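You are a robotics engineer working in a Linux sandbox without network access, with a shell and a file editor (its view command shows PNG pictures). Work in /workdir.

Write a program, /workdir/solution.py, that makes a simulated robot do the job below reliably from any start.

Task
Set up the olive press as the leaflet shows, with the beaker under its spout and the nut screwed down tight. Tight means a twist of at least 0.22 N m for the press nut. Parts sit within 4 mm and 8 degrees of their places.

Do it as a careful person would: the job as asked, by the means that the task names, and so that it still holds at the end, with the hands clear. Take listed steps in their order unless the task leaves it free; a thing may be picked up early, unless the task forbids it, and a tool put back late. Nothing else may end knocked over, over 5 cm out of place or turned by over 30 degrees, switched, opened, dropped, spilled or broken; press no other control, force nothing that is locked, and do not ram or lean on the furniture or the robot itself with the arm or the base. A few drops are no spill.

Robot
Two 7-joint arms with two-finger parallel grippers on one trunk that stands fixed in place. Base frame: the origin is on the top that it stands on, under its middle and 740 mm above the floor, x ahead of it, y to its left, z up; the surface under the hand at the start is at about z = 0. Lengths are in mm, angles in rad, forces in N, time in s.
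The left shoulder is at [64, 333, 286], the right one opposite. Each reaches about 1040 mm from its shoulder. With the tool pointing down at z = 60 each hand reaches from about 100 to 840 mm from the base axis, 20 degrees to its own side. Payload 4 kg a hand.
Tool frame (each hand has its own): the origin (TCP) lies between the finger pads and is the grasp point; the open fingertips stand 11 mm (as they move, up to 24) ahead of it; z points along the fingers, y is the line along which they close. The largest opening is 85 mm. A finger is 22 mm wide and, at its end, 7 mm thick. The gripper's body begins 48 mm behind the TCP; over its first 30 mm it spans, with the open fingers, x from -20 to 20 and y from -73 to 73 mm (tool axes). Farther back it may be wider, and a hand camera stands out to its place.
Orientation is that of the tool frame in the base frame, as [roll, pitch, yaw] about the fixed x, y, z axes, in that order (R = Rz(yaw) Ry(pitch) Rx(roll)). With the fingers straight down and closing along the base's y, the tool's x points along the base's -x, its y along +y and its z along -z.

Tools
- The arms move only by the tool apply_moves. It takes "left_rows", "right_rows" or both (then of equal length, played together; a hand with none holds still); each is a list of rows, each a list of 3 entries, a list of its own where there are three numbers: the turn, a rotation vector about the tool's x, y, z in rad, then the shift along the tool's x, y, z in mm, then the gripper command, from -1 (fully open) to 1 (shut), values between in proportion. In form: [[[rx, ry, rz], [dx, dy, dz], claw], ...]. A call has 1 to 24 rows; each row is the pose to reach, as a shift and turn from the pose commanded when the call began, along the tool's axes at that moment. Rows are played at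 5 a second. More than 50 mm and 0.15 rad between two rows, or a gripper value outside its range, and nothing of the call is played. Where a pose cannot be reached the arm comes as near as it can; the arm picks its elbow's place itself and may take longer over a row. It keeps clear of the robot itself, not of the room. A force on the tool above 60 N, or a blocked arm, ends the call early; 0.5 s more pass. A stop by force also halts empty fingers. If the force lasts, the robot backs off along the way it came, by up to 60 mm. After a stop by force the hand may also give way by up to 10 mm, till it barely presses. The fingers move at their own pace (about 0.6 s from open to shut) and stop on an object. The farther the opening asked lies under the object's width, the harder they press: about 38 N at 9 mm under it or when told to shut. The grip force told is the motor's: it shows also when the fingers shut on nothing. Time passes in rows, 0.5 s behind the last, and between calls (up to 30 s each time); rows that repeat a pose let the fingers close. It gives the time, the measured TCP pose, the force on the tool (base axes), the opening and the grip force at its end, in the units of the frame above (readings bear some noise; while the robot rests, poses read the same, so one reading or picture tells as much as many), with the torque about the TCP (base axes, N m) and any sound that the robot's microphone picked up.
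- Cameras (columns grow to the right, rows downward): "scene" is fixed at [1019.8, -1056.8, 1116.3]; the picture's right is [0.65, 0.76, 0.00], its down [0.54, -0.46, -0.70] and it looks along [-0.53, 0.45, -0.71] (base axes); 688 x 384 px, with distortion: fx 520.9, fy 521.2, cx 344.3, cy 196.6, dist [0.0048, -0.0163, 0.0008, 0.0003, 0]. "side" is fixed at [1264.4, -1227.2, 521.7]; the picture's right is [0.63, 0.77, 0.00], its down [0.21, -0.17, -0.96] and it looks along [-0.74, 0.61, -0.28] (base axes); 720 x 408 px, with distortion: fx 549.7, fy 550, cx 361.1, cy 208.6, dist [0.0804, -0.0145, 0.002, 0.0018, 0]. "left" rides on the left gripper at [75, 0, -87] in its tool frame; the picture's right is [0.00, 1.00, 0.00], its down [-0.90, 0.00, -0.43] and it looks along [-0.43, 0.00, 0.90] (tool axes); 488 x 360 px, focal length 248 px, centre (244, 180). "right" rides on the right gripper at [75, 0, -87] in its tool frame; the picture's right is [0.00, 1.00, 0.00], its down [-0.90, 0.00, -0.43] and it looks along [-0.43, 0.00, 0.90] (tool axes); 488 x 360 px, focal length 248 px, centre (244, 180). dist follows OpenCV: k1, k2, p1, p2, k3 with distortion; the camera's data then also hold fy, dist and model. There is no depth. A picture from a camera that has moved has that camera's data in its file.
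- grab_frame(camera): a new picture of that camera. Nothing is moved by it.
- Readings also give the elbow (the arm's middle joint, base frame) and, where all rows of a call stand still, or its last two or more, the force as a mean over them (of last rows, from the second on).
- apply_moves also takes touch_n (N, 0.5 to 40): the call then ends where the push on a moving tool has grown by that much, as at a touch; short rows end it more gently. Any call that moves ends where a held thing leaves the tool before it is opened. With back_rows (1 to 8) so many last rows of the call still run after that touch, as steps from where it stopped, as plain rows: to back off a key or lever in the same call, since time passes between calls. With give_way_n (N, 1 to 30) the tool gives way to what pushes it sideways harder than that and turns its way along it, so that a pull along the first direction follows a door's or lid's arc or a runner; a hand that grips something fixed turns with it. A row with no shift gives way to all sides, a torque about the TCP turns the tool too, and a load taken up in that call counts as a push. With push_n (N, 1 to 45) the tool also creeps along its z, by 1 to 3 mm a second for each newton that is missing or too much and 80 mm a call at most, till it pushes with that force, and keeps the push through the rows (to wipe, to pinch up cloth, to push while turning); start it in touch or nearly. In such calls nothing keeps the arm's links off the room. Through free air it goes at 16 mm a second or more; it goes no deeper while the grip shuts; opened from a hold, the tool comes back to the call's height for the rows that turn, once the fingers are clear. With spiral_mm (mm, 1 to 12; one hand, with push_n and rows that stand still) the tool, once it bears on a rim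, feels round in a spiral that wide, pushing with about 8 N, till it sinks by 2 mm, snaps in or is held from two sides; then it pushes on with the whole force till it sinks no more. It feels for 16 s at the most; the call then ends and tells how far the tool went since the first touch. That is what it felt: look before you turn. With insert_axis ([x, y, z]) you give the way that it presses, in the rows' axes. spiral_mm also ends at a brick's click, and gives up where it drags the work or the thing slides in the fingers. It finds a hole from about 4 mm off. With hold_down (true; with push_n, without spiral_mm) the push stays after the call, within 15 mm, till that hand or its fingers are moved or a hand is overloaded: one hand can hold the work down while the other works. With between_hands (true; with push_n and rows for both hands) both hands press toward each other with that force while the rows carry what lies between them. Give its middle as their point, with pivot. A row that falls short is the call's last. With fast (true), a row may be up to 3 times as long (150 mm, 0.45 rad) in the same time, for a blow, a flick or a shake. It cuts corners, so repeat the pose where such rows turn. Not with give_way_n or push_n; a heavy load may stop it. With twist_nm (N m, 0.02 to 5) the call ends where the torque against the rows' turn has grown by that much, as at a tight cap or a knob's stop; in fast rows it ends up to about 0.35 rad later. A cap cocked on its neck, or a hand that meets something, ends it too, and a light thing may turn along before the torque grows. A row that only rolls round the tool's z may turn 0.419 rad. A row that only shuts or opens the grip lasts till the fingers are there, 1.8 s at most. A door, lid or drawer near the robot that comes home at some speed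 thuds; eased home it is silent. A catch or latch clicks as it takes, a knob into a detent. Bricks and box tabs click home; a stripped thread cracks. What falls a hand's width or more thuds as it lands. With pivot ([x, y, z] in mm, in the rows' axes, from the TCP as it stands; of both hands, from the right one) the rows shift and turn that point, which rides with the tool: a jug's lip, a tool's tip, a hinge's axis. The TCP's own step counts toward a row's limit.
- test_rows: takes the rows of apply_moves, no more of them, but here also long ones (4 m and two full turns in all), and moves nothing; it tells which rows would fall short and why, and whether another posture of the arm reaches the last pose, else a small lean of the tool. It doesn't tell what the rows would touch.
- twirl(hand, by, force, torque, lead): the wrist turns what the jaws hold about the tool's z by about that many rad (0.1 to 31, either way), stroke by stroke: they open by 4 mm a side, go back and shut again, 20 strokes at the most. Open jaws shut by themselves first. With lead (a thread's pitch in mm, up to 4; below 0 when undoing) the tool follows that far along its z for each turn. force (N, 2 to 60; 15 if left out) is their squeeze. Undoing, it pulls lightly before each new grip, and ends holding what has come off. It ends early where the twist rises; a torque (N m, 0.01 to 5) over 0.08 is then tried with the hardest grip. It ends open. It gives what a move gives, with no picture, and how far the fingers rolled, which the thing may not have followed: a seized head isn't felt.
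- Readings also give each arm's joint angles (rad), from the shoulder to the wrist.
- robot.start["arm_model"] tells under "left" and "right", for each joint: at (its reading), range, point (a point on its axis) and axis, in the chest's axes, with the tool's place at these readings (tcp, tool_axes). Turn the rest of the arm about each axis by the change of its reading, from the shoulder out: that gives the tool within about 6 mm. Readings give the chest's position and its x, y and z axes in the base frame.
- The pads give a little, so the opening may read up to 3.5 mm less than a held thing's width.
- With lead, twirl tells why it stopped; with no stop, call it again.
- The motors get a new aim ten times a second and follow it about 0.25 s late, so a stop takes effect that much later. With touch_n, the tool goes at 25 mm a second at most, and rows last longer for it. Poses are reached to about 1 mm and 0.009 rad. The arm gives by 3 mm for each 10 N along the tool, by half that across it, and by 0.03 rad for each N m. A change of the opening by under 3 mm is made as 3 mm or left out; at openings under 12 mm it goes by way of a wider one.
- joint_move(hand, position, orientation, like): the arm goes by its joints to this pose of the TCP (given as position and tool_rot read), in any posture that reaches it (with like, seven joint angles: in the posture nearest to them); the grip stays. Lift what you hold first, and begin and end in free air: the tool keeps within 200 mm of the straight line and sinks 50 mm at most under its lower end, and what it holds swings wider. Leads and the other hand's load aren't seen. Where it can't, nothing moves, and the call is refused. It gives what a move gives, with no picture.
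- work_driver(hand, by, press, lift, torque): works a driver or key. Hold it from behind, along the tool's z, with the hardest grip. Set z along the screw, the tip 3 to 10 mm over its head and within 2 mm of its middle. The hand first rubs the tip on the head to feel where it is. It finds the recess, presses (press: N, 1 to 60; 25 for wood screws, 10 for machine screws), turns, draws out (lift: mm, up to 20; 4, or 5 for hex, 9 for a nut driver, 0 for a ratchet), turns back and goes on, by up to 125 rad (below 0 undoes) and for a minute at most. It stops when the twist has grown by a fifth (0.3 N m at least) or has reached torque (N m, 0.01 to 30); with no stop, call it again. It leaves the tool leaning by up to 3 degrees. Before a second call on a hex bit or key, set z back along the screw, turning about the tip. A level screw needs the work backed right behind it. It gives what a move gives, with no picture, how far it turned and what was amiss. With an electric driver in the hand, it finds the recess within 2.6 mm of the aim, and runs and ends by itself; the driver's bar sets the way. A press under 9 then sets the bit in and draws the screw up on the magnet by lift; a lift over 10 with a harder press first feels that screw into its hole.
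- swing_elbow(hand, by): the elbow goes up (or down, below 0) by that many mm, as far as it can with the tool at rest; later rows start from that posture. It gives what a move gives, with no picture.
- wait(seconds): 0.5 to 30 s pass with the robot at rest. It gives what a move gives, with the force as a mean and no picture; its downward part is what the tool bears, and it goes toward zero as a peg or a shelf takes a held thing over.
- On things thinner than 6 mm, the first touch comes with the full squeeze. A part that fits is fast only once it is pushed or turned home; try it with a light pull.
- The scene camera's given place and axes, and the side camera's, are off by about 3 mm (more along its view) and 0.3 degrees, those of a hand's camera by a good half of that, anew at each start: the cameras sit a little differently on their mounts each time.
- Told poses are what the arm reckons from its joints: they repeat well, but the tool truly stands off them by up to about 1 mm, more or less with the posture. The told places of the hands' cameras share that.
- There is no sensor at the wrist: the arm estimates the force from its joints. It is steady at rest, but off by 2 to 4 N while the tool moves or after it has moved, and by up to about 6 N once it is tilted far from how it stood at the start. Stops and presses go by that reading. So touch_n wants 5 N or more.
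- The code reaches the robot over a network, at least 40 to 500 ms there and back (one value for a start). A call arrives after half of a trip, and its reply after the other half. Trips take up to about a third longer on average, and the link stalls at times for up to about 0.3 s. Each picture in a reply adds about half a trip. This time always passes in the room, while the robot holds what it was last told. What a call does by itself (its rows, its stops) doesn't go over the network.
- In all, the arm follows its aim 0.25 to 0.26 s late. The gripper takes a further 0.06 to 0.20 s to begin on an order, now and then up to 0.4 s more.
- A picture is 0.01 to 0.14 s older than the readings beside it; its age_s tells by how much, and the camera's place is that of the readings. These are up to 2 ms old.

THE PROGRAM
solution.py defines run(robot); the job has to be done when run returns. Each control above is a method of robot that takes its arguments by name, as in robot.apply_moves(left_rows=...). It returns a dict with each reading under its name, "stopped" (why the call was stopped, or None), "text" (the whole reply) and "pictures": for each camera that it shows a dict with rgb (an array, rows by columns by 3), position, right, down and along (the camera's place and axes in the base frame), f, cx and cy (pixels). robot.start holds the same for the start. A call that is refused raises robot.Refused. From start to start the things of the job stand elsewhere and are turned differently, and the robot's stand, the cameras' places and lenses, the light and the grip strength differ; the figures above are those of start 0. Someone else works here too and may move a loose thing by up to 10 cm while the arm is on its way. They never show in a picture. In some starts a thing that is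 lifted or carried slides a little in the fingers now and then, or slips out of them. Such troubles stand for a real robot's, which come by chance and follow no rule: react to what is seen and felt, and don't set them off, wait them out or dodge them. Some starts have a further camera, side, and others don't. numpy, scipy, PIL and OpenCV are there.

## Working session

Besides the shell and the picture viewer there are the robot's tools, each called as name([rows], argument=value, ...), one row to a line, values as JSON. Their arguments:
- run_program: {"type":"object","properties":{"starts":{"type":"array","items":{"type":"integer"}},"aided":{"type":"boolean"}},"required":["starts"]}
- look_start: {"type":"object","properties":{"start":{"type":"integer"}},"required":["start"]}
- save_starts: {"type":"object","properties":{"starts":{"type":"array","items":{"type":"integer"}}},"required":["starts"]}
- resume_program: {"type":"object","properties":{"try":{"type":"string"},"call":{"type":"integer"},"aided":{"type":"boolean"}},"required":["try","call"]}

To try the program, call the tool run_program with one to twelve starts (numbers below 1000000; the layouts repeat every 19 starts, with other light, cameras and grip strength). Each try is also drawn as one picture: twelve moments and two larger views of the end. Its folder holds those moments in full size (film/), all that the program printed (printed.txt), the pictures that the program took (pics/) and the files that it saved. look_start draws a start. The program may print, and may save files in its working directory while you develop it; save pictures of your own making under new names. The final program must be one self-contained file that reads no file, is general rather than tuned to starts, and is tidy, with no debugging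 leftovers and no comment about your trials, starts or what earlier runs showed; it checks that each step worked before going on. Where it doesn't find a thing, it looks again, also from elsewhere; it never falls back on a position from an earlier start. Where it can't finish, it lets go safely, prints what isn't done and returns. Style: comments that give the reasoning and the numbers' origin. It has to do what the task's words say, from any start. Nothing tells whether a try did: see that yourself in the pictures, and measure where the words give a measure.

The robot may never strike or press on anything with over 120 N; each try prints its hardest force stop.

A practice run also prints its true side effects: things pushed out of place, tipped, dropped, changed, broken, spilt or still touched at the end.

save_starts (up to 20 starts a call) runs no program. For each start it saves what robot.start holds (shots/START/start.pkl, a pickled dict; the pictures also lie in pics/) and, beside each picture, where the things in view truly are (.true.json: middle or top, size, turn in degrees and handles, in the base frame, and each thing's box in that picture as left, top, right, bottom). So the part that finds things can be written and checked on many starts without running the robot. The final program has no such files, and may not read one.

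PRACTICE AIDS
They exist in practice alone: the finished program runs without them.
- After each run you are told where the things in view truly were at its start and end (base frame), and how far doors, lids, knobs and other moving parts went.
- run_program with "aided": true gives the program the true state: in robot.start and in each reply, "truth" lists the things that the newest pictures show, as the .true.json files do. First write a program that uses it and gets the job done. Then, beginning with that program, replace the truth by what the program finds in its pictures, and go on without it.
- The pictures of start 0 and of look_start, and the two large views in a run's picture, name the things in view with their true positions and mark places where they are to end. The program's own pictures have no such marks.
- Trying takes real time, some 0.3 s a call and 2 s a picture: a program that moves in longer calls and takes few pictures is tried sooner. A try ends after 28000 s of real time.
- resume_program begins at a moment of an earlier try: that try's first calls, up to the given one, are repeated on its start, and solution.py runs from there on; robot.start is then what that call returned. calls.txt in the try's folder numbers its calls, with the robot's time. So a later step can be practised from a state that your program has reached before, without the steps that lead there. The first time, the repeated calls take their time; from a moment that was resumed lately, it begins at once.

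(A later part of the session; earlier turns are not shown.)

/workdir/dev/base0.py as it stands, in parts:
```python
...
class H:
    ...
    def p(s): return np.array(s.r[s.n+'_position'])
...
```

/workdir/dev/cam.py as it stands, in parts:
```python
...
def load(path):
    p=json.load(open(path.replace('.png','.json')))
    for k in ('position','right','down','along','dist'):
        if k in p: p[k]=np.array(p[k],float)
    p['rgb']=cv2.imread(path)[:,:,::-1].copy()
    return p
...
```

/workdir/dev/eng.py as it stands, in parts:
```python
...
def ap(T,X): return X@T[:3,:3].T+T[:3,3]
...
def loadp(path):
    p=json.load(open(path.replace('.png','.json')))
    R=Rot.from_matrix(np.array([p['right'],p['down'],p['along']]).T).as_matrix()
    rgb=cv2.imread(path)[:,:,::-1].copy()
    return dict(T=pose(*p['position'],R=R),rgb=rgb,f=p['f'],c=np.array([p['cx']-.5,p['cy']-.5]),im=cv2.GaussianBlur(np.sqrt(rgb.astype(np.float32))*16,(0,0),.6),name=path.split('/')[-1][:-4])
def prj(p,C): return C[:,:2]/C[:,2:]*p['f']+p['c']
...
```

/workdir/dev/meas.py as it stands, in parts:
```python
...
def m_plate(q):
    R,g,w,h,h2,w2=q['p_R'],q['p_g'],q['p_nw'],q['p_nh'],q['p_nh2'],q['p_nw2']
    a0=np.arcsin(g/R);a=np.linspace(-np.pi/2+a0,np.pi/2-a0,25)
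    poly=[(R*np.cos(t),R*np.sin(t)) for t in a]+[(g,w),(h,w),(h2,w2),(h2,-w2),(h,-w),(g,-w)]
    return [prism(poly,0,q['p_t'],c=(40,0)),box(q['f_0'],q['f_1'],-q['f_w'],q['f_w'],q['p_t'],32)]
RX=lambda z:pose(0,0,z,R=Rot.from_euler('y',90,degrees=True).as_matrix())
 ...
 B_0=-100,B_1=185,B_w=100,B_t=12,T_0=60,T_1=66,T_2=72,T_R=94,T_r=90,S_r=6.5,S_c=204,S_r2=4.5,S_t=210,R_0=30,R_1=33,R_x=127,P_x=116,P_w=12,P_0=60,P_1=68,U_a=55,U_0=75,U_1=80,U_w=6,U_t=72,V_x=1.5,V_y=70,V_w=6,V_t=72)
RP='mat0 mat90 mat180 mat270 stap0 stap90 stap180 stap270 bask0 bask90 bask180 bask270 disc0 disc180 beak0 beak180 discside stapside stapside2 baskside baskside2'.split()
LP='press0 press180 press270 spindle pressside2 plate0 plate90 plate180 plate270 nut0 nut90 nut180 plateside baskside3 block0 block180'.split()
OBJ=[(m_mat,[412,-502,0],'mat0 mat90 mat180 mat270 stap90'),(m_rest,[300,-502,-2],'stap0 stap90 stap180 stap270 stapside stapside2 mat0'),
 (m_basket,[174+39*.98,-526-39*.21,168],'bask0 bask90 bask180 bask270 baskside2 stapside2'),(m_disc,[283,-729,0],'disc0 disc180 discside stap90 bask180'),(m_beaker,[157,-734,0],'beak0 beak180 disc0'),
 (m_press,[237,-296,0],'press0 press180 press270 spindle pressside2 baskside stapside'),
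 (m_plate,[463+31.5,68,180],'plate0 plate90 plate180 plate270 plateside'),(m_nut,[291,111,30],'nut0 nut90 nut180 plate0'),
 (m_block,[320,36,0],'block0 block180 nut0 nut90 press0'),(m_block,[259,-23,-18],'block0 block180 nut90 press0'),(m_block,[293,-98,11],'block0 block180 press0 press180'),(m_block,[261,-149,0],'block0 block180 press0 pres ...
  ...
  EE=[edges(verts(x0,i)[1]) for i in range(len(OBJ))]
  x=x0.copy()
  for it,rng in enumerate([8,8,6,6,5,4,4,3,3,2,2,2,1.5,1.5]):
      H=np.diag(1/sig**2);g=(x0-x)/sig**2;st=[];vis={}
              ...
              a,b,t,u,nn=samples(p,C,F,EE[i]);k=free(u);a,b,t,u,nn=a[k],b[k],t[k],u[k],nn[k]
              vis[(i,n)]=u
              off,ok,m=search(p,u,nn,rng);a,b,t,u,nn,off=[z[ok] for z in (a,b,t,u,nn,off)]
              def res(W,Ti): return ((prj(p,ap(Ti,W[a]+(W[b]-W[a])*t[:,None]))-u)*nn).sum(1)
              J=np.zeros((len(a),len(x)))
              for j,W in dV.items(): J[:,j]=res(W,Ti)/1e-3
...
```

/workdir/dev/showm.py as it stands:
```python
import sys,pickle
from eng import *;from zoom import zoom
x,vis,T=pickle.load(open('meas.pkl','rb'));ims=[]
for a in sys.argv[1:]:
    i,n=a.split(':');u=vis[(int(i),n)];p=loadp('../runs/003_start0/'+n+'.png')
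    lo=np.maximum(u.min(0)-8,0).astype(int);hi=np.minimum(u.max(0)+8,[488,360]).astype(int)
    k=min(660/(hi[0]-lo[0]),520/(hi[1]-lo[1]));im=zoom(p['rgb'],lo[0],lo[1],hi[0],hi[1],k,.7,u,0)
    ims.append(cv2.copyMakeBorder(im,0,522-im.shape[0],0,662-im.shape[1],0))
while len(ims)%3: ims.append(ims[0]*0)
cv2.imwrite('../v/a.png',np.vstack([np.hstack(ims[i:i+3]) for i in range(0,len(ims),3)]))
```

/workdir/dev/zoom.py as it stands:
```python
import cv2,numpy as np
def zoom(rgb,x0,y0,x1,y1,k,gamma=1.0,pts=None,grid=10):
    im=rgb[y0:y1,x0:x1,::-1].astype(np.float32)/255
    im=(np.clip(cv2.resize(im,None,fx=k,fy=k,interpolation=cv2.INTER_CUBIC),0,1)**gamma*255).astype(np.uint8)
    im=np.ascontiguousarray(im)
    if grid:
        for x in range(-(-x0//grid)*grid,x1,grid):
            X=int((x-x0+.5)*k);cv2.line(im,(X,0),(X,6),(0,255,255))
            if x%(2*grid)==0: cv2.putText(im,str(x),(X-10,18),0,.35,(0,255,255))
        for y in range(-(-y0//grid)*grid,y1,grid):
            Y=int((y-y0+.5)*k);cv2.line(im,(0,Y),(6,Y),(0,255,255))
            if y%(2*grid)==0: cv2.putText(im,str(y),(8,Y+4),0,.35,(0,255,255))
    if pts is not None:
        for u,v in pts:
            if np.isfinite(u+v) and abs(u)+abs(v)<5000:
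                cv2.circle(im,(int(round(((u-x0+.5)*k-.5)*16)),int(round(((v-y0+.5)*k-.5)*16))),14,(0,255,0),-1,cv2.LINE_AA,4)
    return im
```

View /workdir/v/a.png

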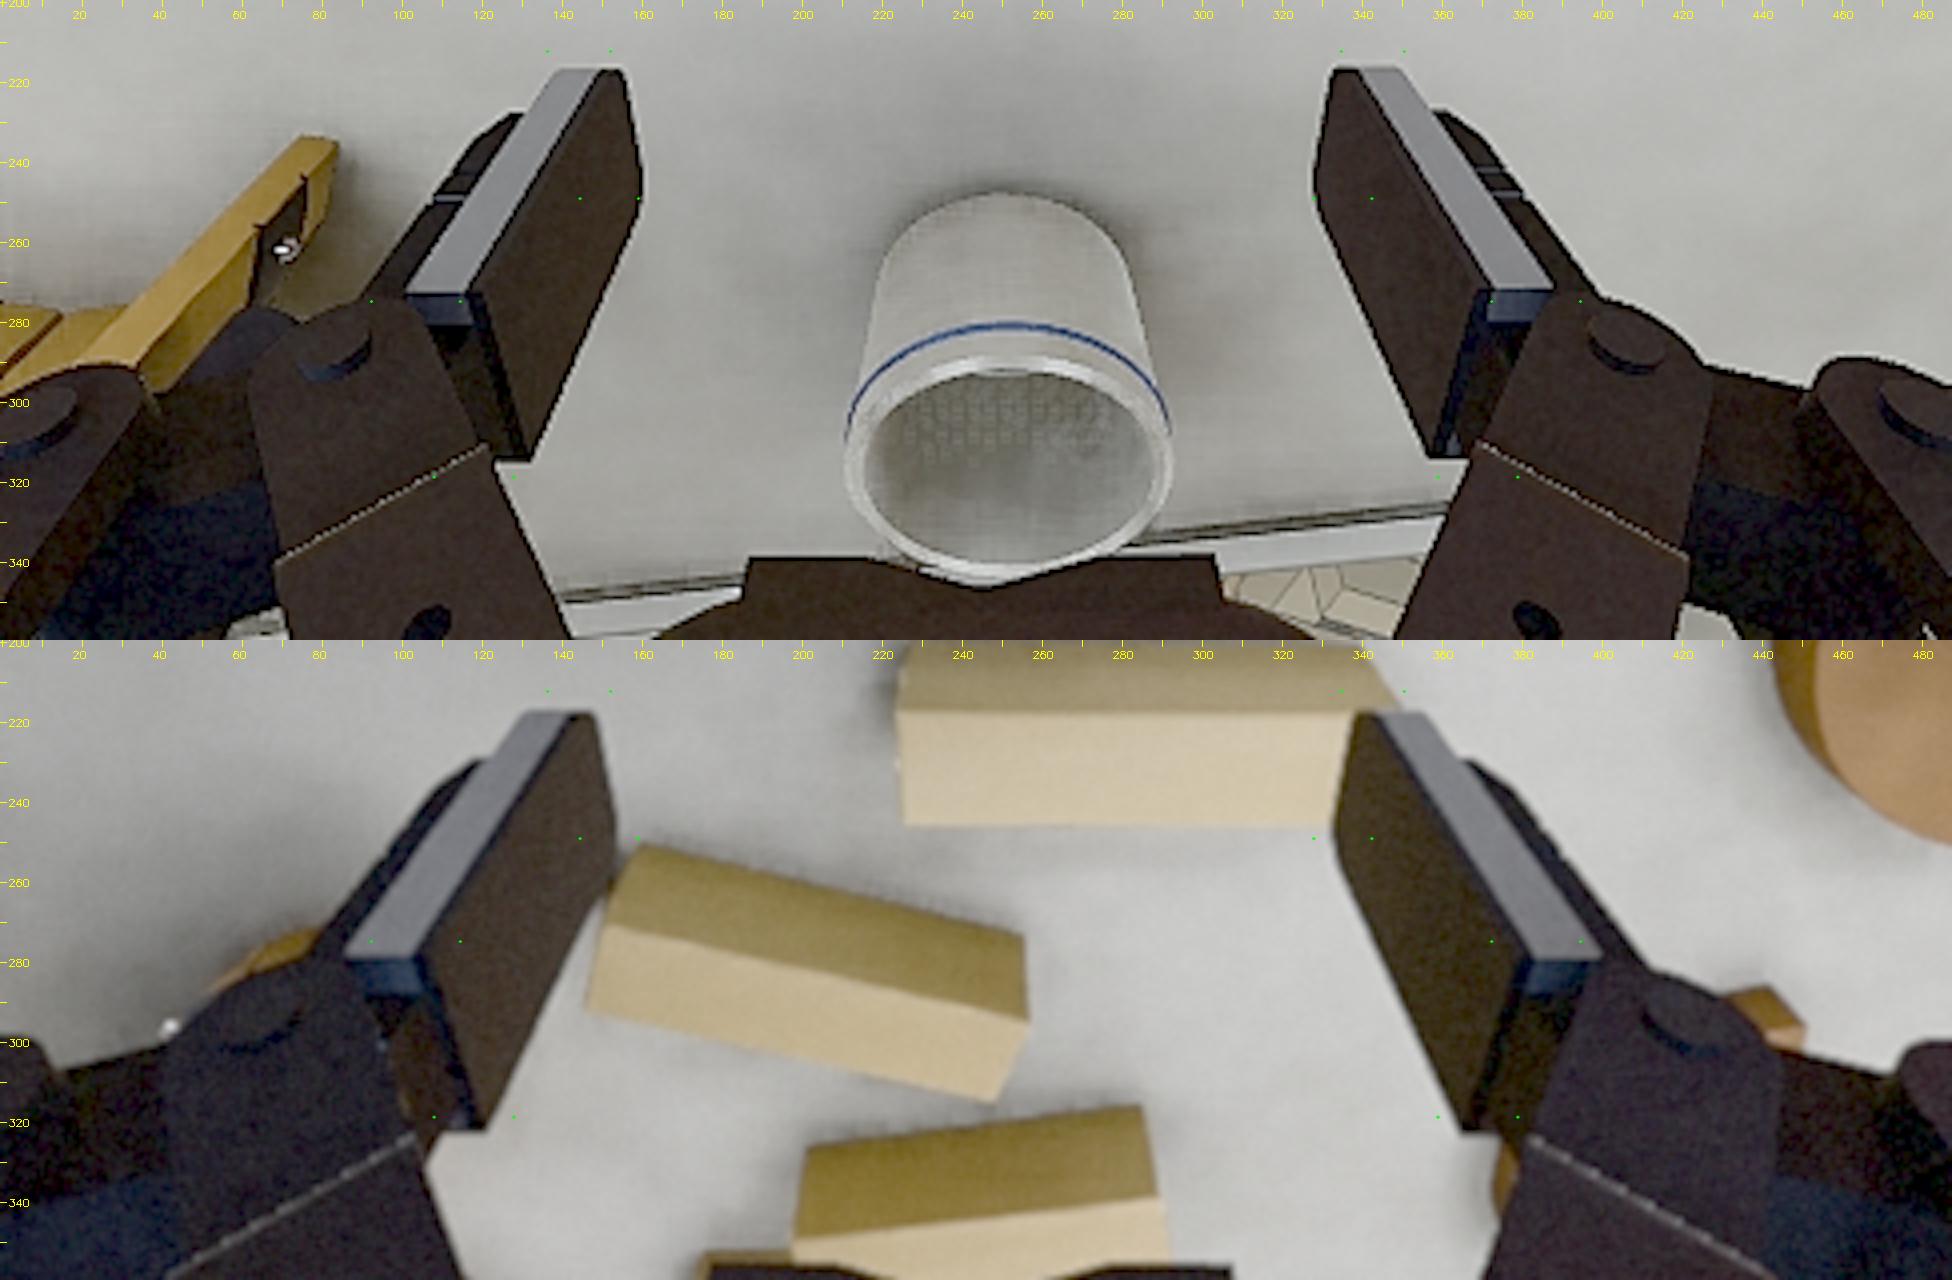

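```bash
cd /workdir/dev; sed -i 's/              vis\[(i,n)\]=u/              vis[(i,n)]=u\n              if len(u)<5: print("empty",i,n) if it==0 else 0; continue/' meas.py; sed -i 's/J=np.zeros((len(a),len(x)))/J=np.zeros((len(a),len(x)))/' meas.py; time python3 meas.py && python3 showm.py 1:stapside 2:bask180 2:baskside2 5:press0 5:press180 5:spindle 6:plate90 7:nut90 0:mat0
```

```text
0.27
[-0.3526  1.1141 -3.8627  0.0057  0.0004  0.0044] [ 0.5484  0.037   4.3954 -0.0024 -0.0028 -0.0003]
[[412.0, -502.1, 0.1], [298.9, -502.9, -1.7], [210.2, -533.7, 168.3], [282.2, -730.3, 0.2], [155.6, -734.4, -0.4], [242.7, -300.2, 0.0], [493.9, 67.9, 180.3], [291.0, 111.4, 29.6], [320.5, 36.4, 0.1], [259.1, -22.7, -17.6], [293.3, -98.1, 11.4], [261.2, -149.2, -0.2]]
d_hole=7.9, d_t=5.9, d_hub=16.0, p_R=61.2, p_g=1.0, p_nw=9.0, p_nh=5.6, p_nh2=9.8, p_nw2=4.1, p_t=11.3, f_0=24.7, f_1=49.2, f_w=3.5, n_hole=7.4, n_hub=16.9, n_bar=4.5, n_ball=8.1, n_c=59.0, n_z=13.2, b_in=64.3, b_out=71.5, b_w=9.7, b_p=19.4, l_in=6.9, l_out=6.9, l_0=33.7, l_1=68.3, l_x=12.3, l_y=82.7, r_t=10.9, s_0=41.5, r_in=2.1, r_out=8.8, r_x=12.1, m_in=21.1, m_out=57.2, m_r=3.2, k_b=24.8, k_o=28.1, k_i=24.9, B_0=-97.9, B_1=186.5, B_w=104.5, B_t=14.5, T_0=58.3, T_1=74.5, T_2=74.7, T_R=92.1, T_r=92.0, S_r=5.1, S_c=204.0, S_r2=5.0, S_t=210.4, R_0=31.2, R_1=31.1, R_x=128.9, P_x=116.3, P_w=10.5, P_0=60.7, P_1=70.2, U_a=54.3, U_0=79.4, U_1=80.2, U_w=6.0, U_t=72.0, V_x=1.0, V_y=70.1, V_w=4.5, V_t=72.0
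pose corr rms [0.2742 0.3109 0.3166 0.0003 0.0002 0.0002]
real	0m8.143s
user	0m15.746s
sys	0m0.132s
```

View /workdir/v/a.png

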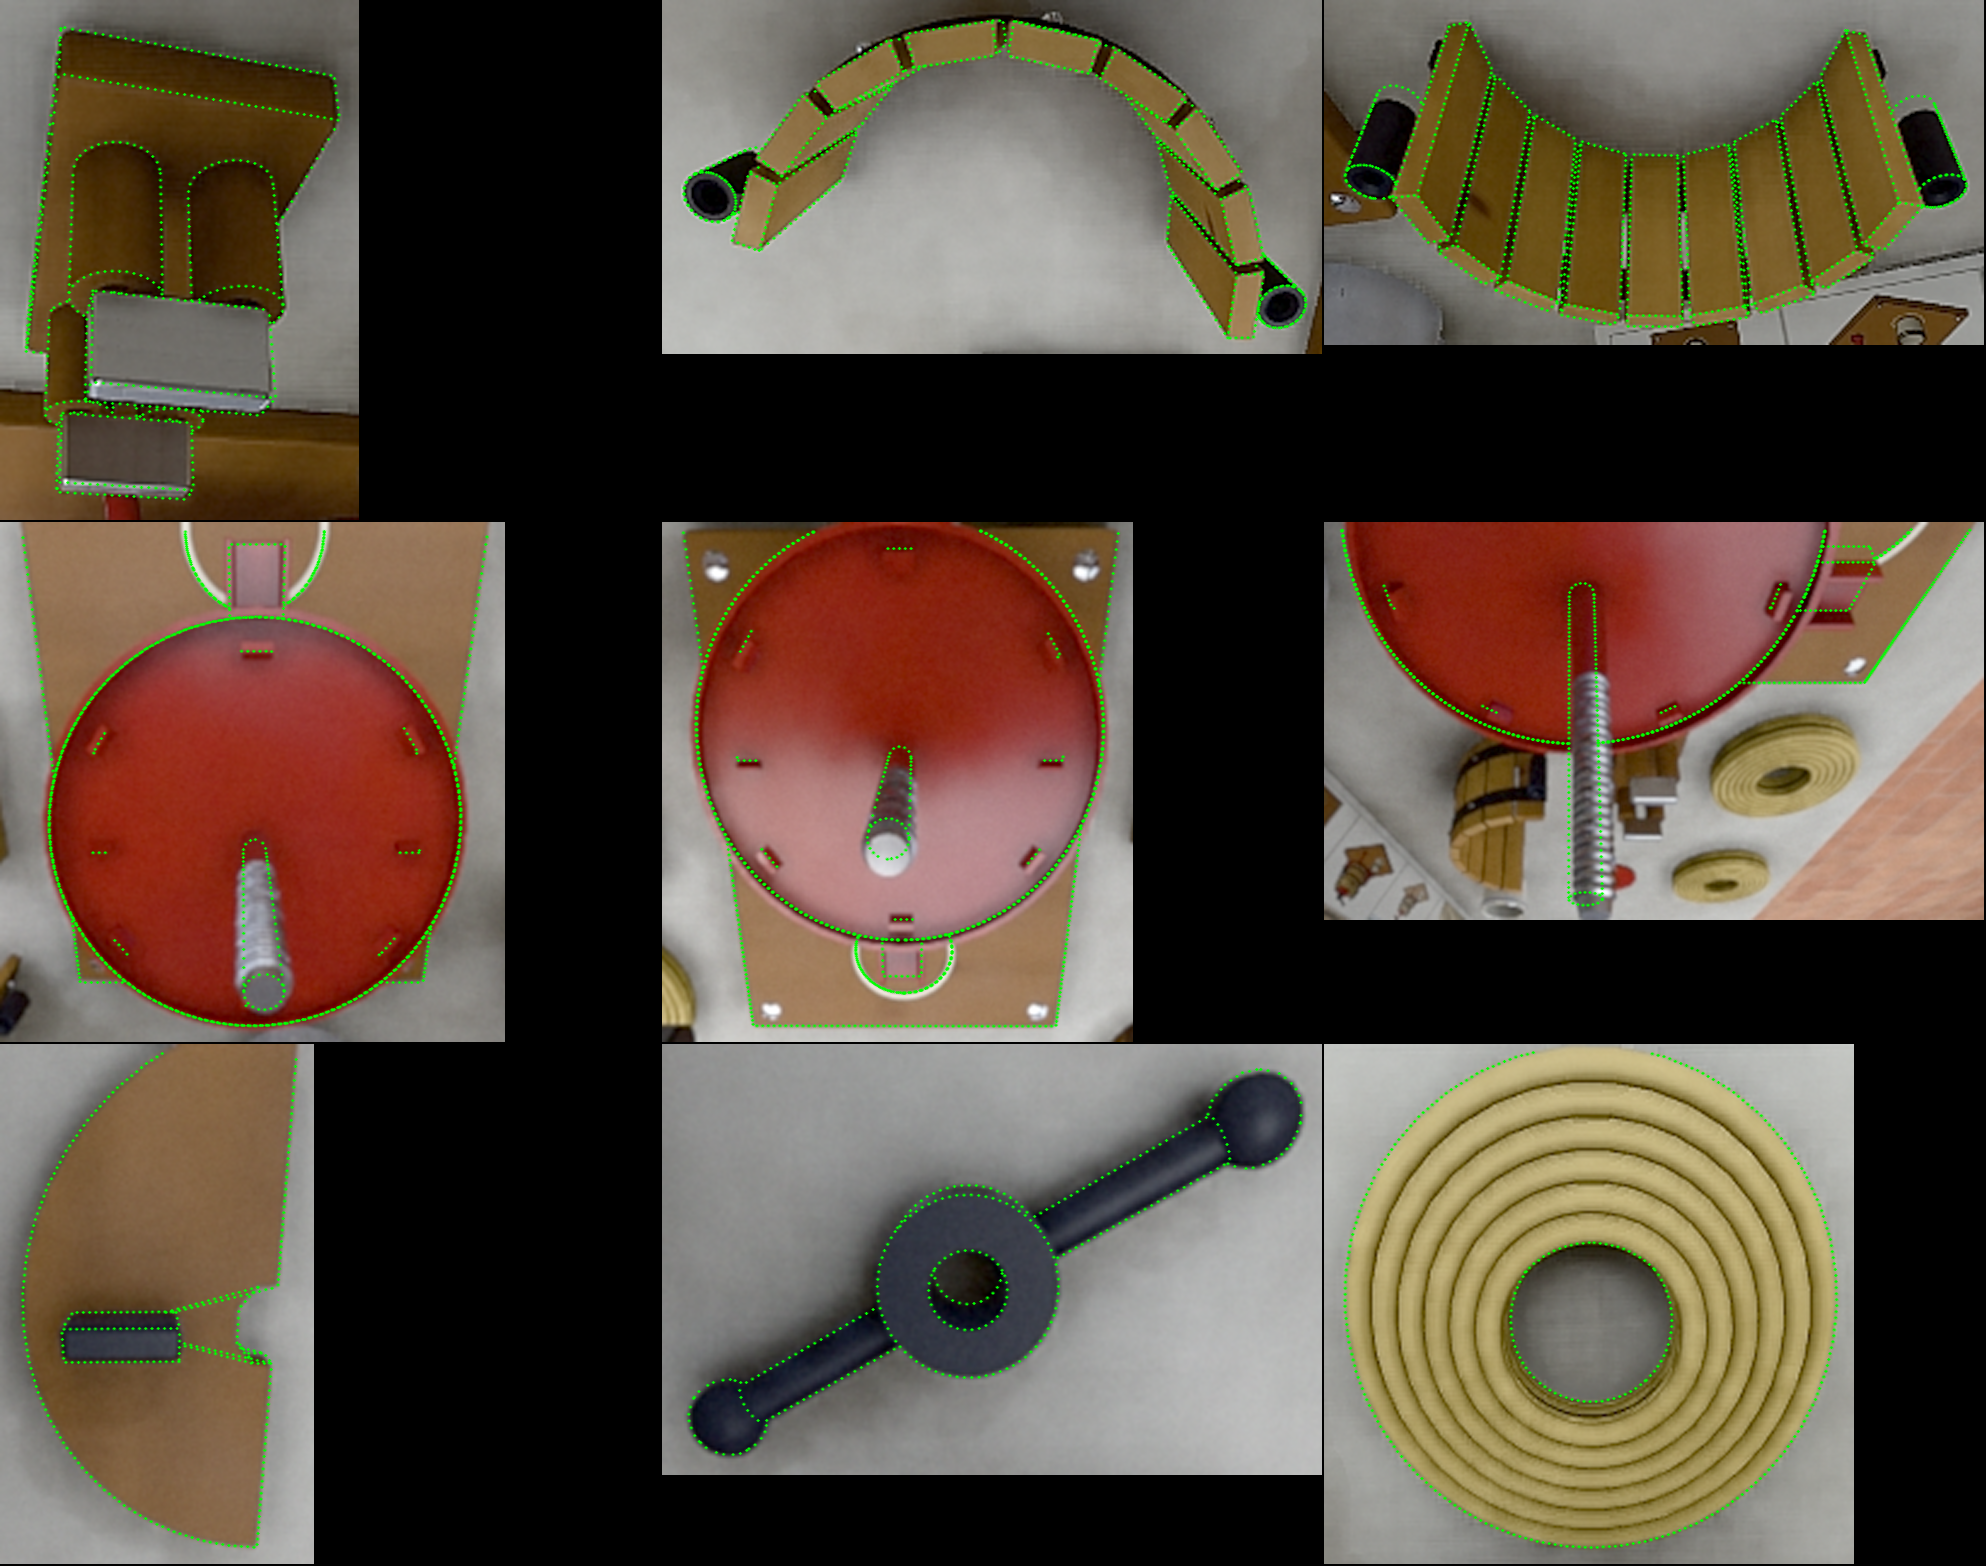

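```bash
cd /workdir/dev; cat > rect.py <<'E'
from eng import *
def rect(p,T,O,U,V,ur,vr,k,gam=.7,tick=10):
    u=np.arange(ur[0],ur[1],1/k)+.5/k;v=np.arange(vr[1],vr[0],-1/k)-.5/k
    uu,vv=np.meshgrid(u,v);X=np.array(O)+uu.reshape(-1,1)*np.array(U)+vv.reshape(-1,1)*np.array(V)
    q=prj(p,ap(np.linalg.inv(T),X)).astype(np.float32).reshape(*uu.shape,2)
    im=cv2.remap(p['rgb'][:,:,::-1].copy(),q[...,0],q[...,1],cv2.INTER_CUBIC)
    im=((im/255.)**gam*255).astype(np.uint8)
    for a in range(int(np.ceil(ur[0]/tick))*tick,int(ur[1]),tick):
        x=int((a-ur[0])*k);cv2.putText(im,str(a),(x-8,12),0,.35,(0,255,255))
        for b in range(int(np.ceil(vr[0]/tick))*tick,int(vr[1]),tick):
            y=int((vr[1]-b)*k);im[y-1:y+1,x-1:x+1]=(0,255,0)
    for b in range(int(np.ceil(vr[0]/tick))*tick,int(vr[1]),tick): cv2.putText(im,str(b),(0,int((vr[1]-b)*k)+4),0,.35,(0,255,255))
    return im
E
python3 -c "
from rect import *;import pickle
x,vis,T=pickle.load(open('meas.pkl','rb'));L=lambda n:(loadp('../runs/003_start0/'+n+'.png'),T[n])
o=np.array([242.7,-300.2,0])
a=[rect(*L(n),o+[0,0,76],[1,0,0],[0,1,0],(-100,125),(-100,100),3) for n in ('press0','press180','press270')]
b=[rect(*L(n),o,U,[0,0,1],(-100,125),(30,230),3) for n,U in (('baskside',[1,0,0]),('spindle',[1,0,0]),('pressside2',[1,0,0]))]
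cv2.imwrite('../v/a.png',np.vstack([np.hstack(a),np.hstack(b)]))
"
```

```text
(no output)
```

View /workdir/v/a.png

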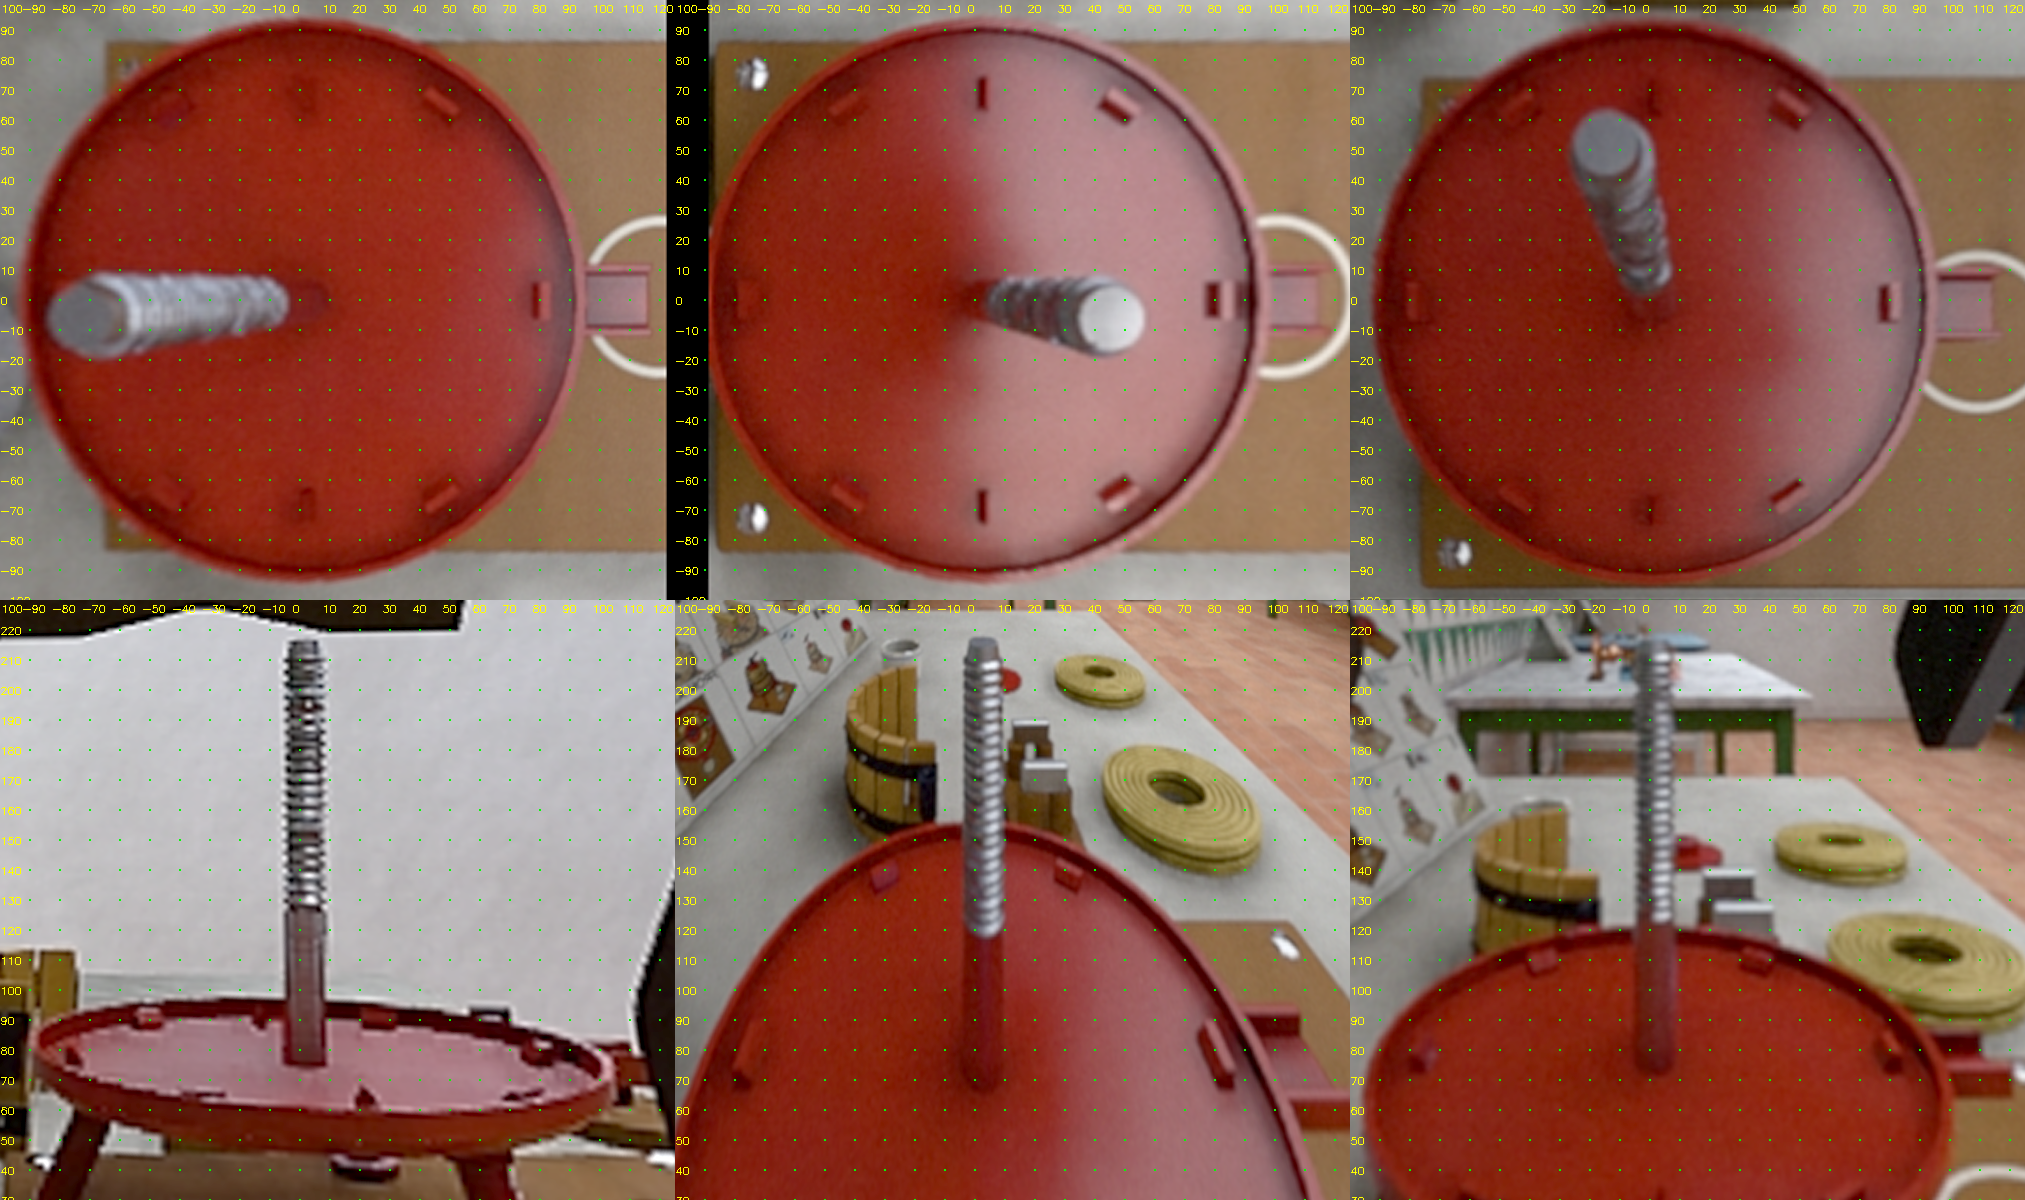

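```bash
cd /workdir/dev; python3 - <<'E'
s=open('meas.py').read()
s=s.replace("RP='mat0","Q.update(B_0=-100,B_1=185,B_w=105,B_t=14,T_0=70,T_1=76,T_2=82,T_R=93,T_r=90,S_r=7,S_c=211,S_r2=5,S_t=216,R_0=31,R_1=34,R_x=127,P_x=116,P_w=12,P_0=68,P_1=77,U_a=55,U_0=76,U_1=82,U_w=6,U_t=81,V_x=2,V_y=69,V_w=6,V_t=81,l_in=5,l_out=7.5,l_0=38,l_1=68,l_x=12,l_y=82,b_in=64,b_out=72,b_p=19.4,p_g=1,p_t=11,f_0=25,f_1=49,n_z=13,m_in=21)\nRP='mat0",1)
s=s.replace("[237,-296,0]","[244.7,-300.2,0]").replace("[174+39*.98,-526-39*.21,168]","[210.2,-533.7,168.3]").replace("[463+31.5,68,180]","[494,68,180]").replace("c=(40,0)","c=(14,0)")
s=s.replace("[8,8,6,6,5,4,4,3,3,2,2,2,1.5,1.5]","[3,2,2,2,1.5,1.5,1.5,1.5,1.5]").replace("  x=x0.copy()\n","  x=x0.copy();xo=pickle.load(open('meas.pkl','rb'))[0];x[:i1]=xo[:i1]\n")
s=s.replace("[412,-502,0]","[412,-502.1,0]").replace("[300,-502,-2]","[298.9,-502.9,-1.7]").replace("[283,-729,0]","[282.2,-730.3,0]").replace("[157,-734,0]","[155.6,-734.4,0]")
open('meas.py','w').write(s)
E
python3 meas.py && python3 showm.py 5:press0 5:press270 5:baskside 5:spindle 5:pressside2 4:disc0
```

```text
empty 8 press0
0.26
[-0.2839  1.0922 -3.8775  0.0056 -0.0003  0.0051] [ 0.4364  0.2758  4.23   -0.0023 -0.0026  0.0004]
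[[412.1, -502.2, 0.1], [298.9, -502.9, -1.7], [210.2, -533.6, 168.2], [282.1, -730.3, -0.1], [155.6, -734.4, -0.4], [244.9, -300.4, -0.0], [494.0, 67.8, 180.2], [290.9, 111.4, 29.5], [320.3, 36.3, 0.0], [258.9, -22.8, -17.7], [293.1, -98.3, 11.4], [260.8, -149.4, -0.2]]
d_hole=7.9, d_t=5.9, d_hub=16.0, p_R=61.2, p_g=1.0, p_nw=9.4, p_nh=4.9, p_nh2=9.8, p_nw2=4.0, p_t=11.5, f_0=24.7, f_1=49.3, f_w=3.6, n_hole=7.4, n_hub=16.9, n_bar=4.5, n_ball=8.1, n_c=59.0, n_z=13.3, b_in=64.2, b_out=71.5, b_w=9.6, b_p=19.4, l_in=5.0, l_out=6.9, l_0=40.3, l_1=68.3, l_x=12.3, l_y=82.7, r_t=10.9, s_0=41.5, r_in=4.5, r_out=8.8, r_x=12.1, m_in=21.1, m_out=57.2, m_r=3.1, k_b=25.8, k_o=28.1, k_i=24.9, B_0=-99.7, B_1=184.8, B_w=104.7, B_t=14.6, T_0=70.5, T_1=75.3, T_2=82.6, T_R=92.0, T_r=89.1, S_r=6.6, S_c=212.2, S_r2=5.2, S_t=216.5, R_0=31.1, R_1=31.4, R_x=126.7, P_x=114.0, P_w=10.7, P_0=70.0, P_1=78.1, U_a=55.1, U_0=75.2, U_1=80.7, U_w=6.0, U_t=82.3, V_x=2.0, V_y=68.2, V_w=4.8, V_t=80.4
pose corr rms [0.2273 0.2275 0.3164 0.0003 0.0002 0.0003]
```

View /workdir/v/a.png

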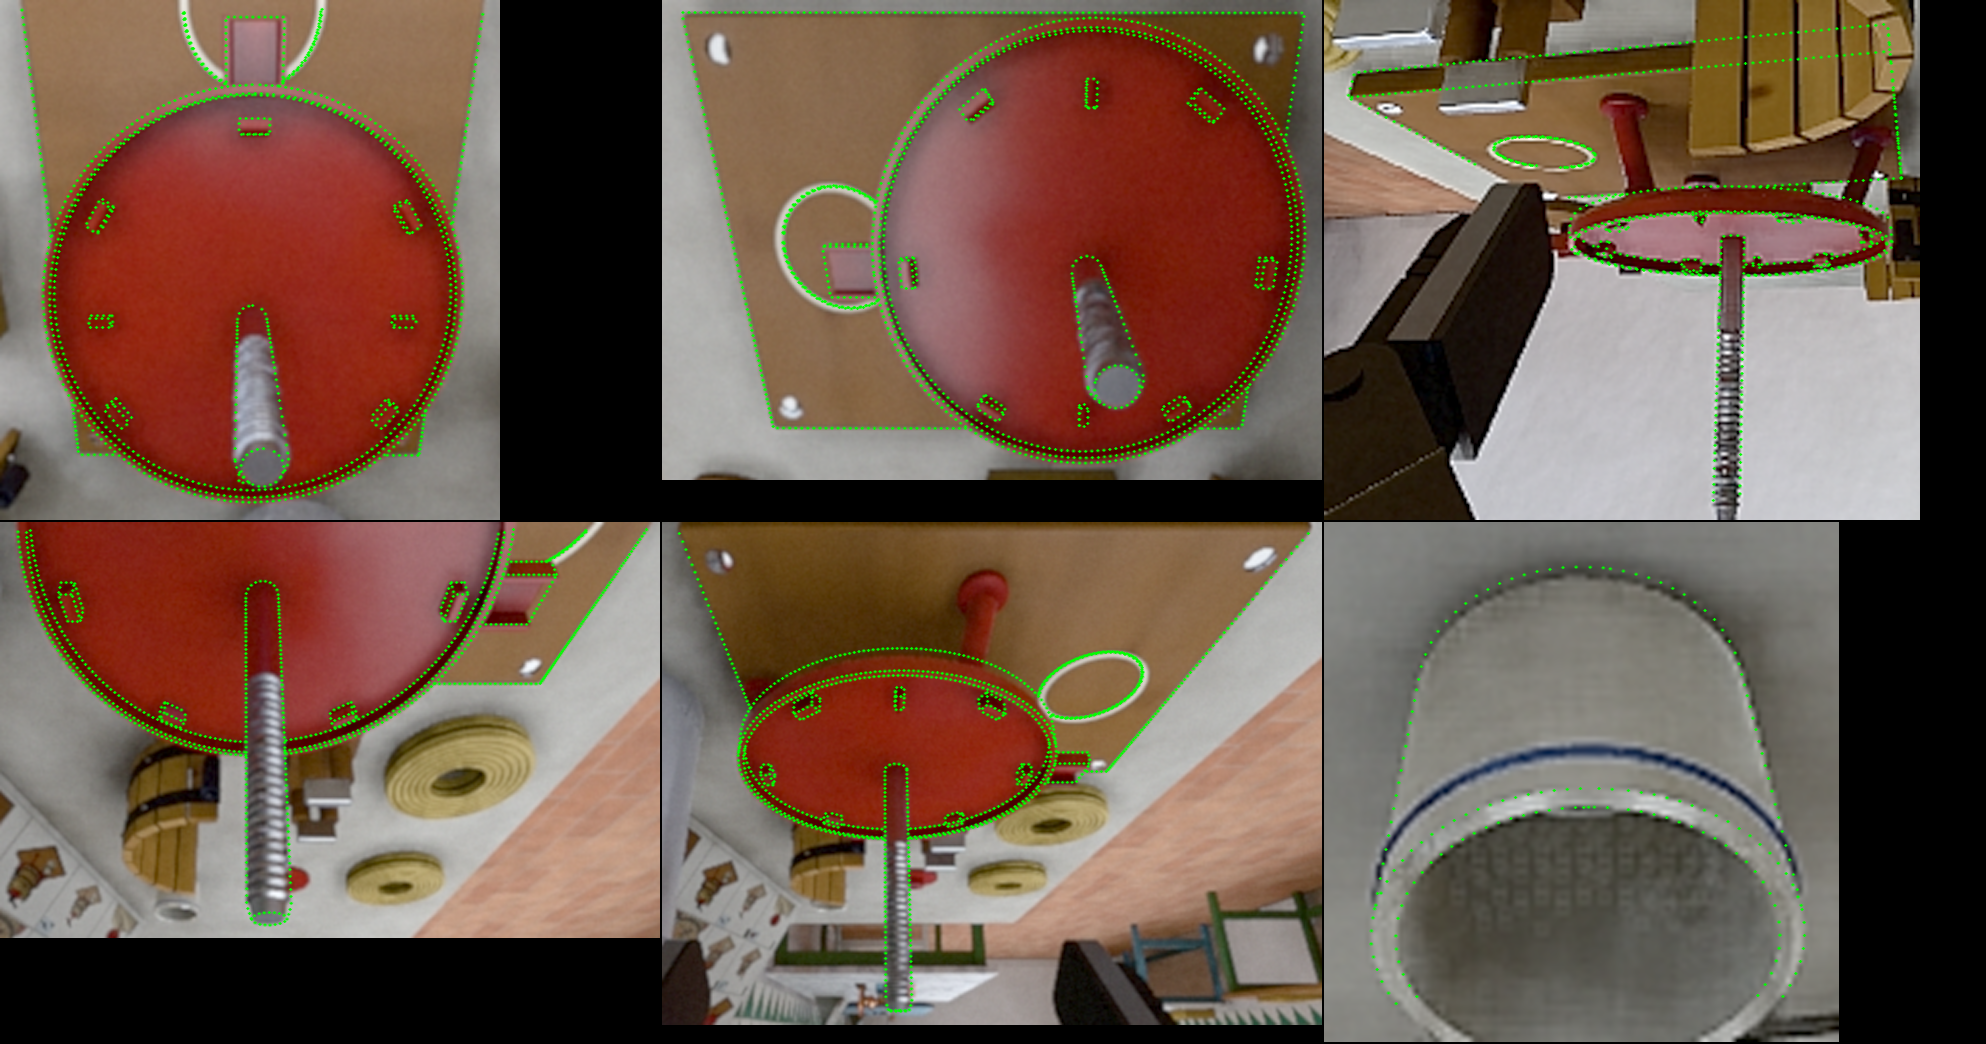

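```bash
cd /workdir/dev; python3 -c "
from rect import *;import pickle
x,vis,T=pickle.load(open('meas.pkl','rb'))
P=[loadp(f'../runs/002_start0/leaf{k}.png') for k in range(12)]
for p in P: p['T']=p['T']@tw(x[:6])
# plane from matches between neighbouring views
s=cv2.SIFT_create();X=[]
K=[s.detectAndCompute(cv2.cvtColor(p['rgb'][:210],cv2.COLOR_RGB2GRAY),None) for p in P]
for i in range(11):
    for m,n in cv2.BFMatcher().knnMatch(K[i][1],K[i+1][1],k=2):
        if m.distance<.5*n.distance:
            A=np.zeros((3,3));b=np.zeros(3);Ms=[]
            for p,u in ((P[i],K[i][0][m.queryIdx].pt),(P[i+1],K[i+1][0][m.trainIdx].pt)):
                d=p['T'][:3,:3]@np.r_[(np.array(u)-p['c'])/p['f'],1];d/=np.linalg.norm(d);M=np.eye(3)-np.outer(d,d);A+=M;b+=M@p['T'][:3,3]
            if np.linalg.cond(A)<200: X.append(np.linalg.solve(A,b))
X=np.array(X);n=np.array([.855,.12,.5]);c=np.array([-30,-677,130.])
for t in (20,8,3,1.5,1):
    k=np.abs((X-c)@n)<t;c=X[k].mean(0);n=np.linalg.svd(X[k]-c)[2][2]
n*=np.sign(n[0]);U=np.cross([0,0,1],n);U/=np.linalg.norm(U);V=np.cross(n,U);print(c,n,k.sum())
def r(i,w=100,k=9,dv=0):
    p=P[i];d=p['T'][:3,:3]@np.array([0,-.22,1]);o=p['T'][:3,3];o=o+d*((c-o)@n)/(d@n)
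    return rect(p,p['T'],o,U,V,(-w/2,w/2),(-w/2+dv,w/2+dv),k,.6,1000)
a=r(5,80,12,-10);b=r(4,80,12,-10);cv2.imwrite('p7.png',a);cv2.imwrite('p8.png',b)
cv2.imwrite('../v/a.png',np.hstack([a,b]))
cv2.imwrite('../v/b.png',np.hstack([r(8,90,8,20),r(10,90,8,20),r(11,90,8,20)]))
"
```

```text
[ -15.99771494 -657.70361903  124.57308394] [0.85693602 0.12653498 0.49964944] 412
```

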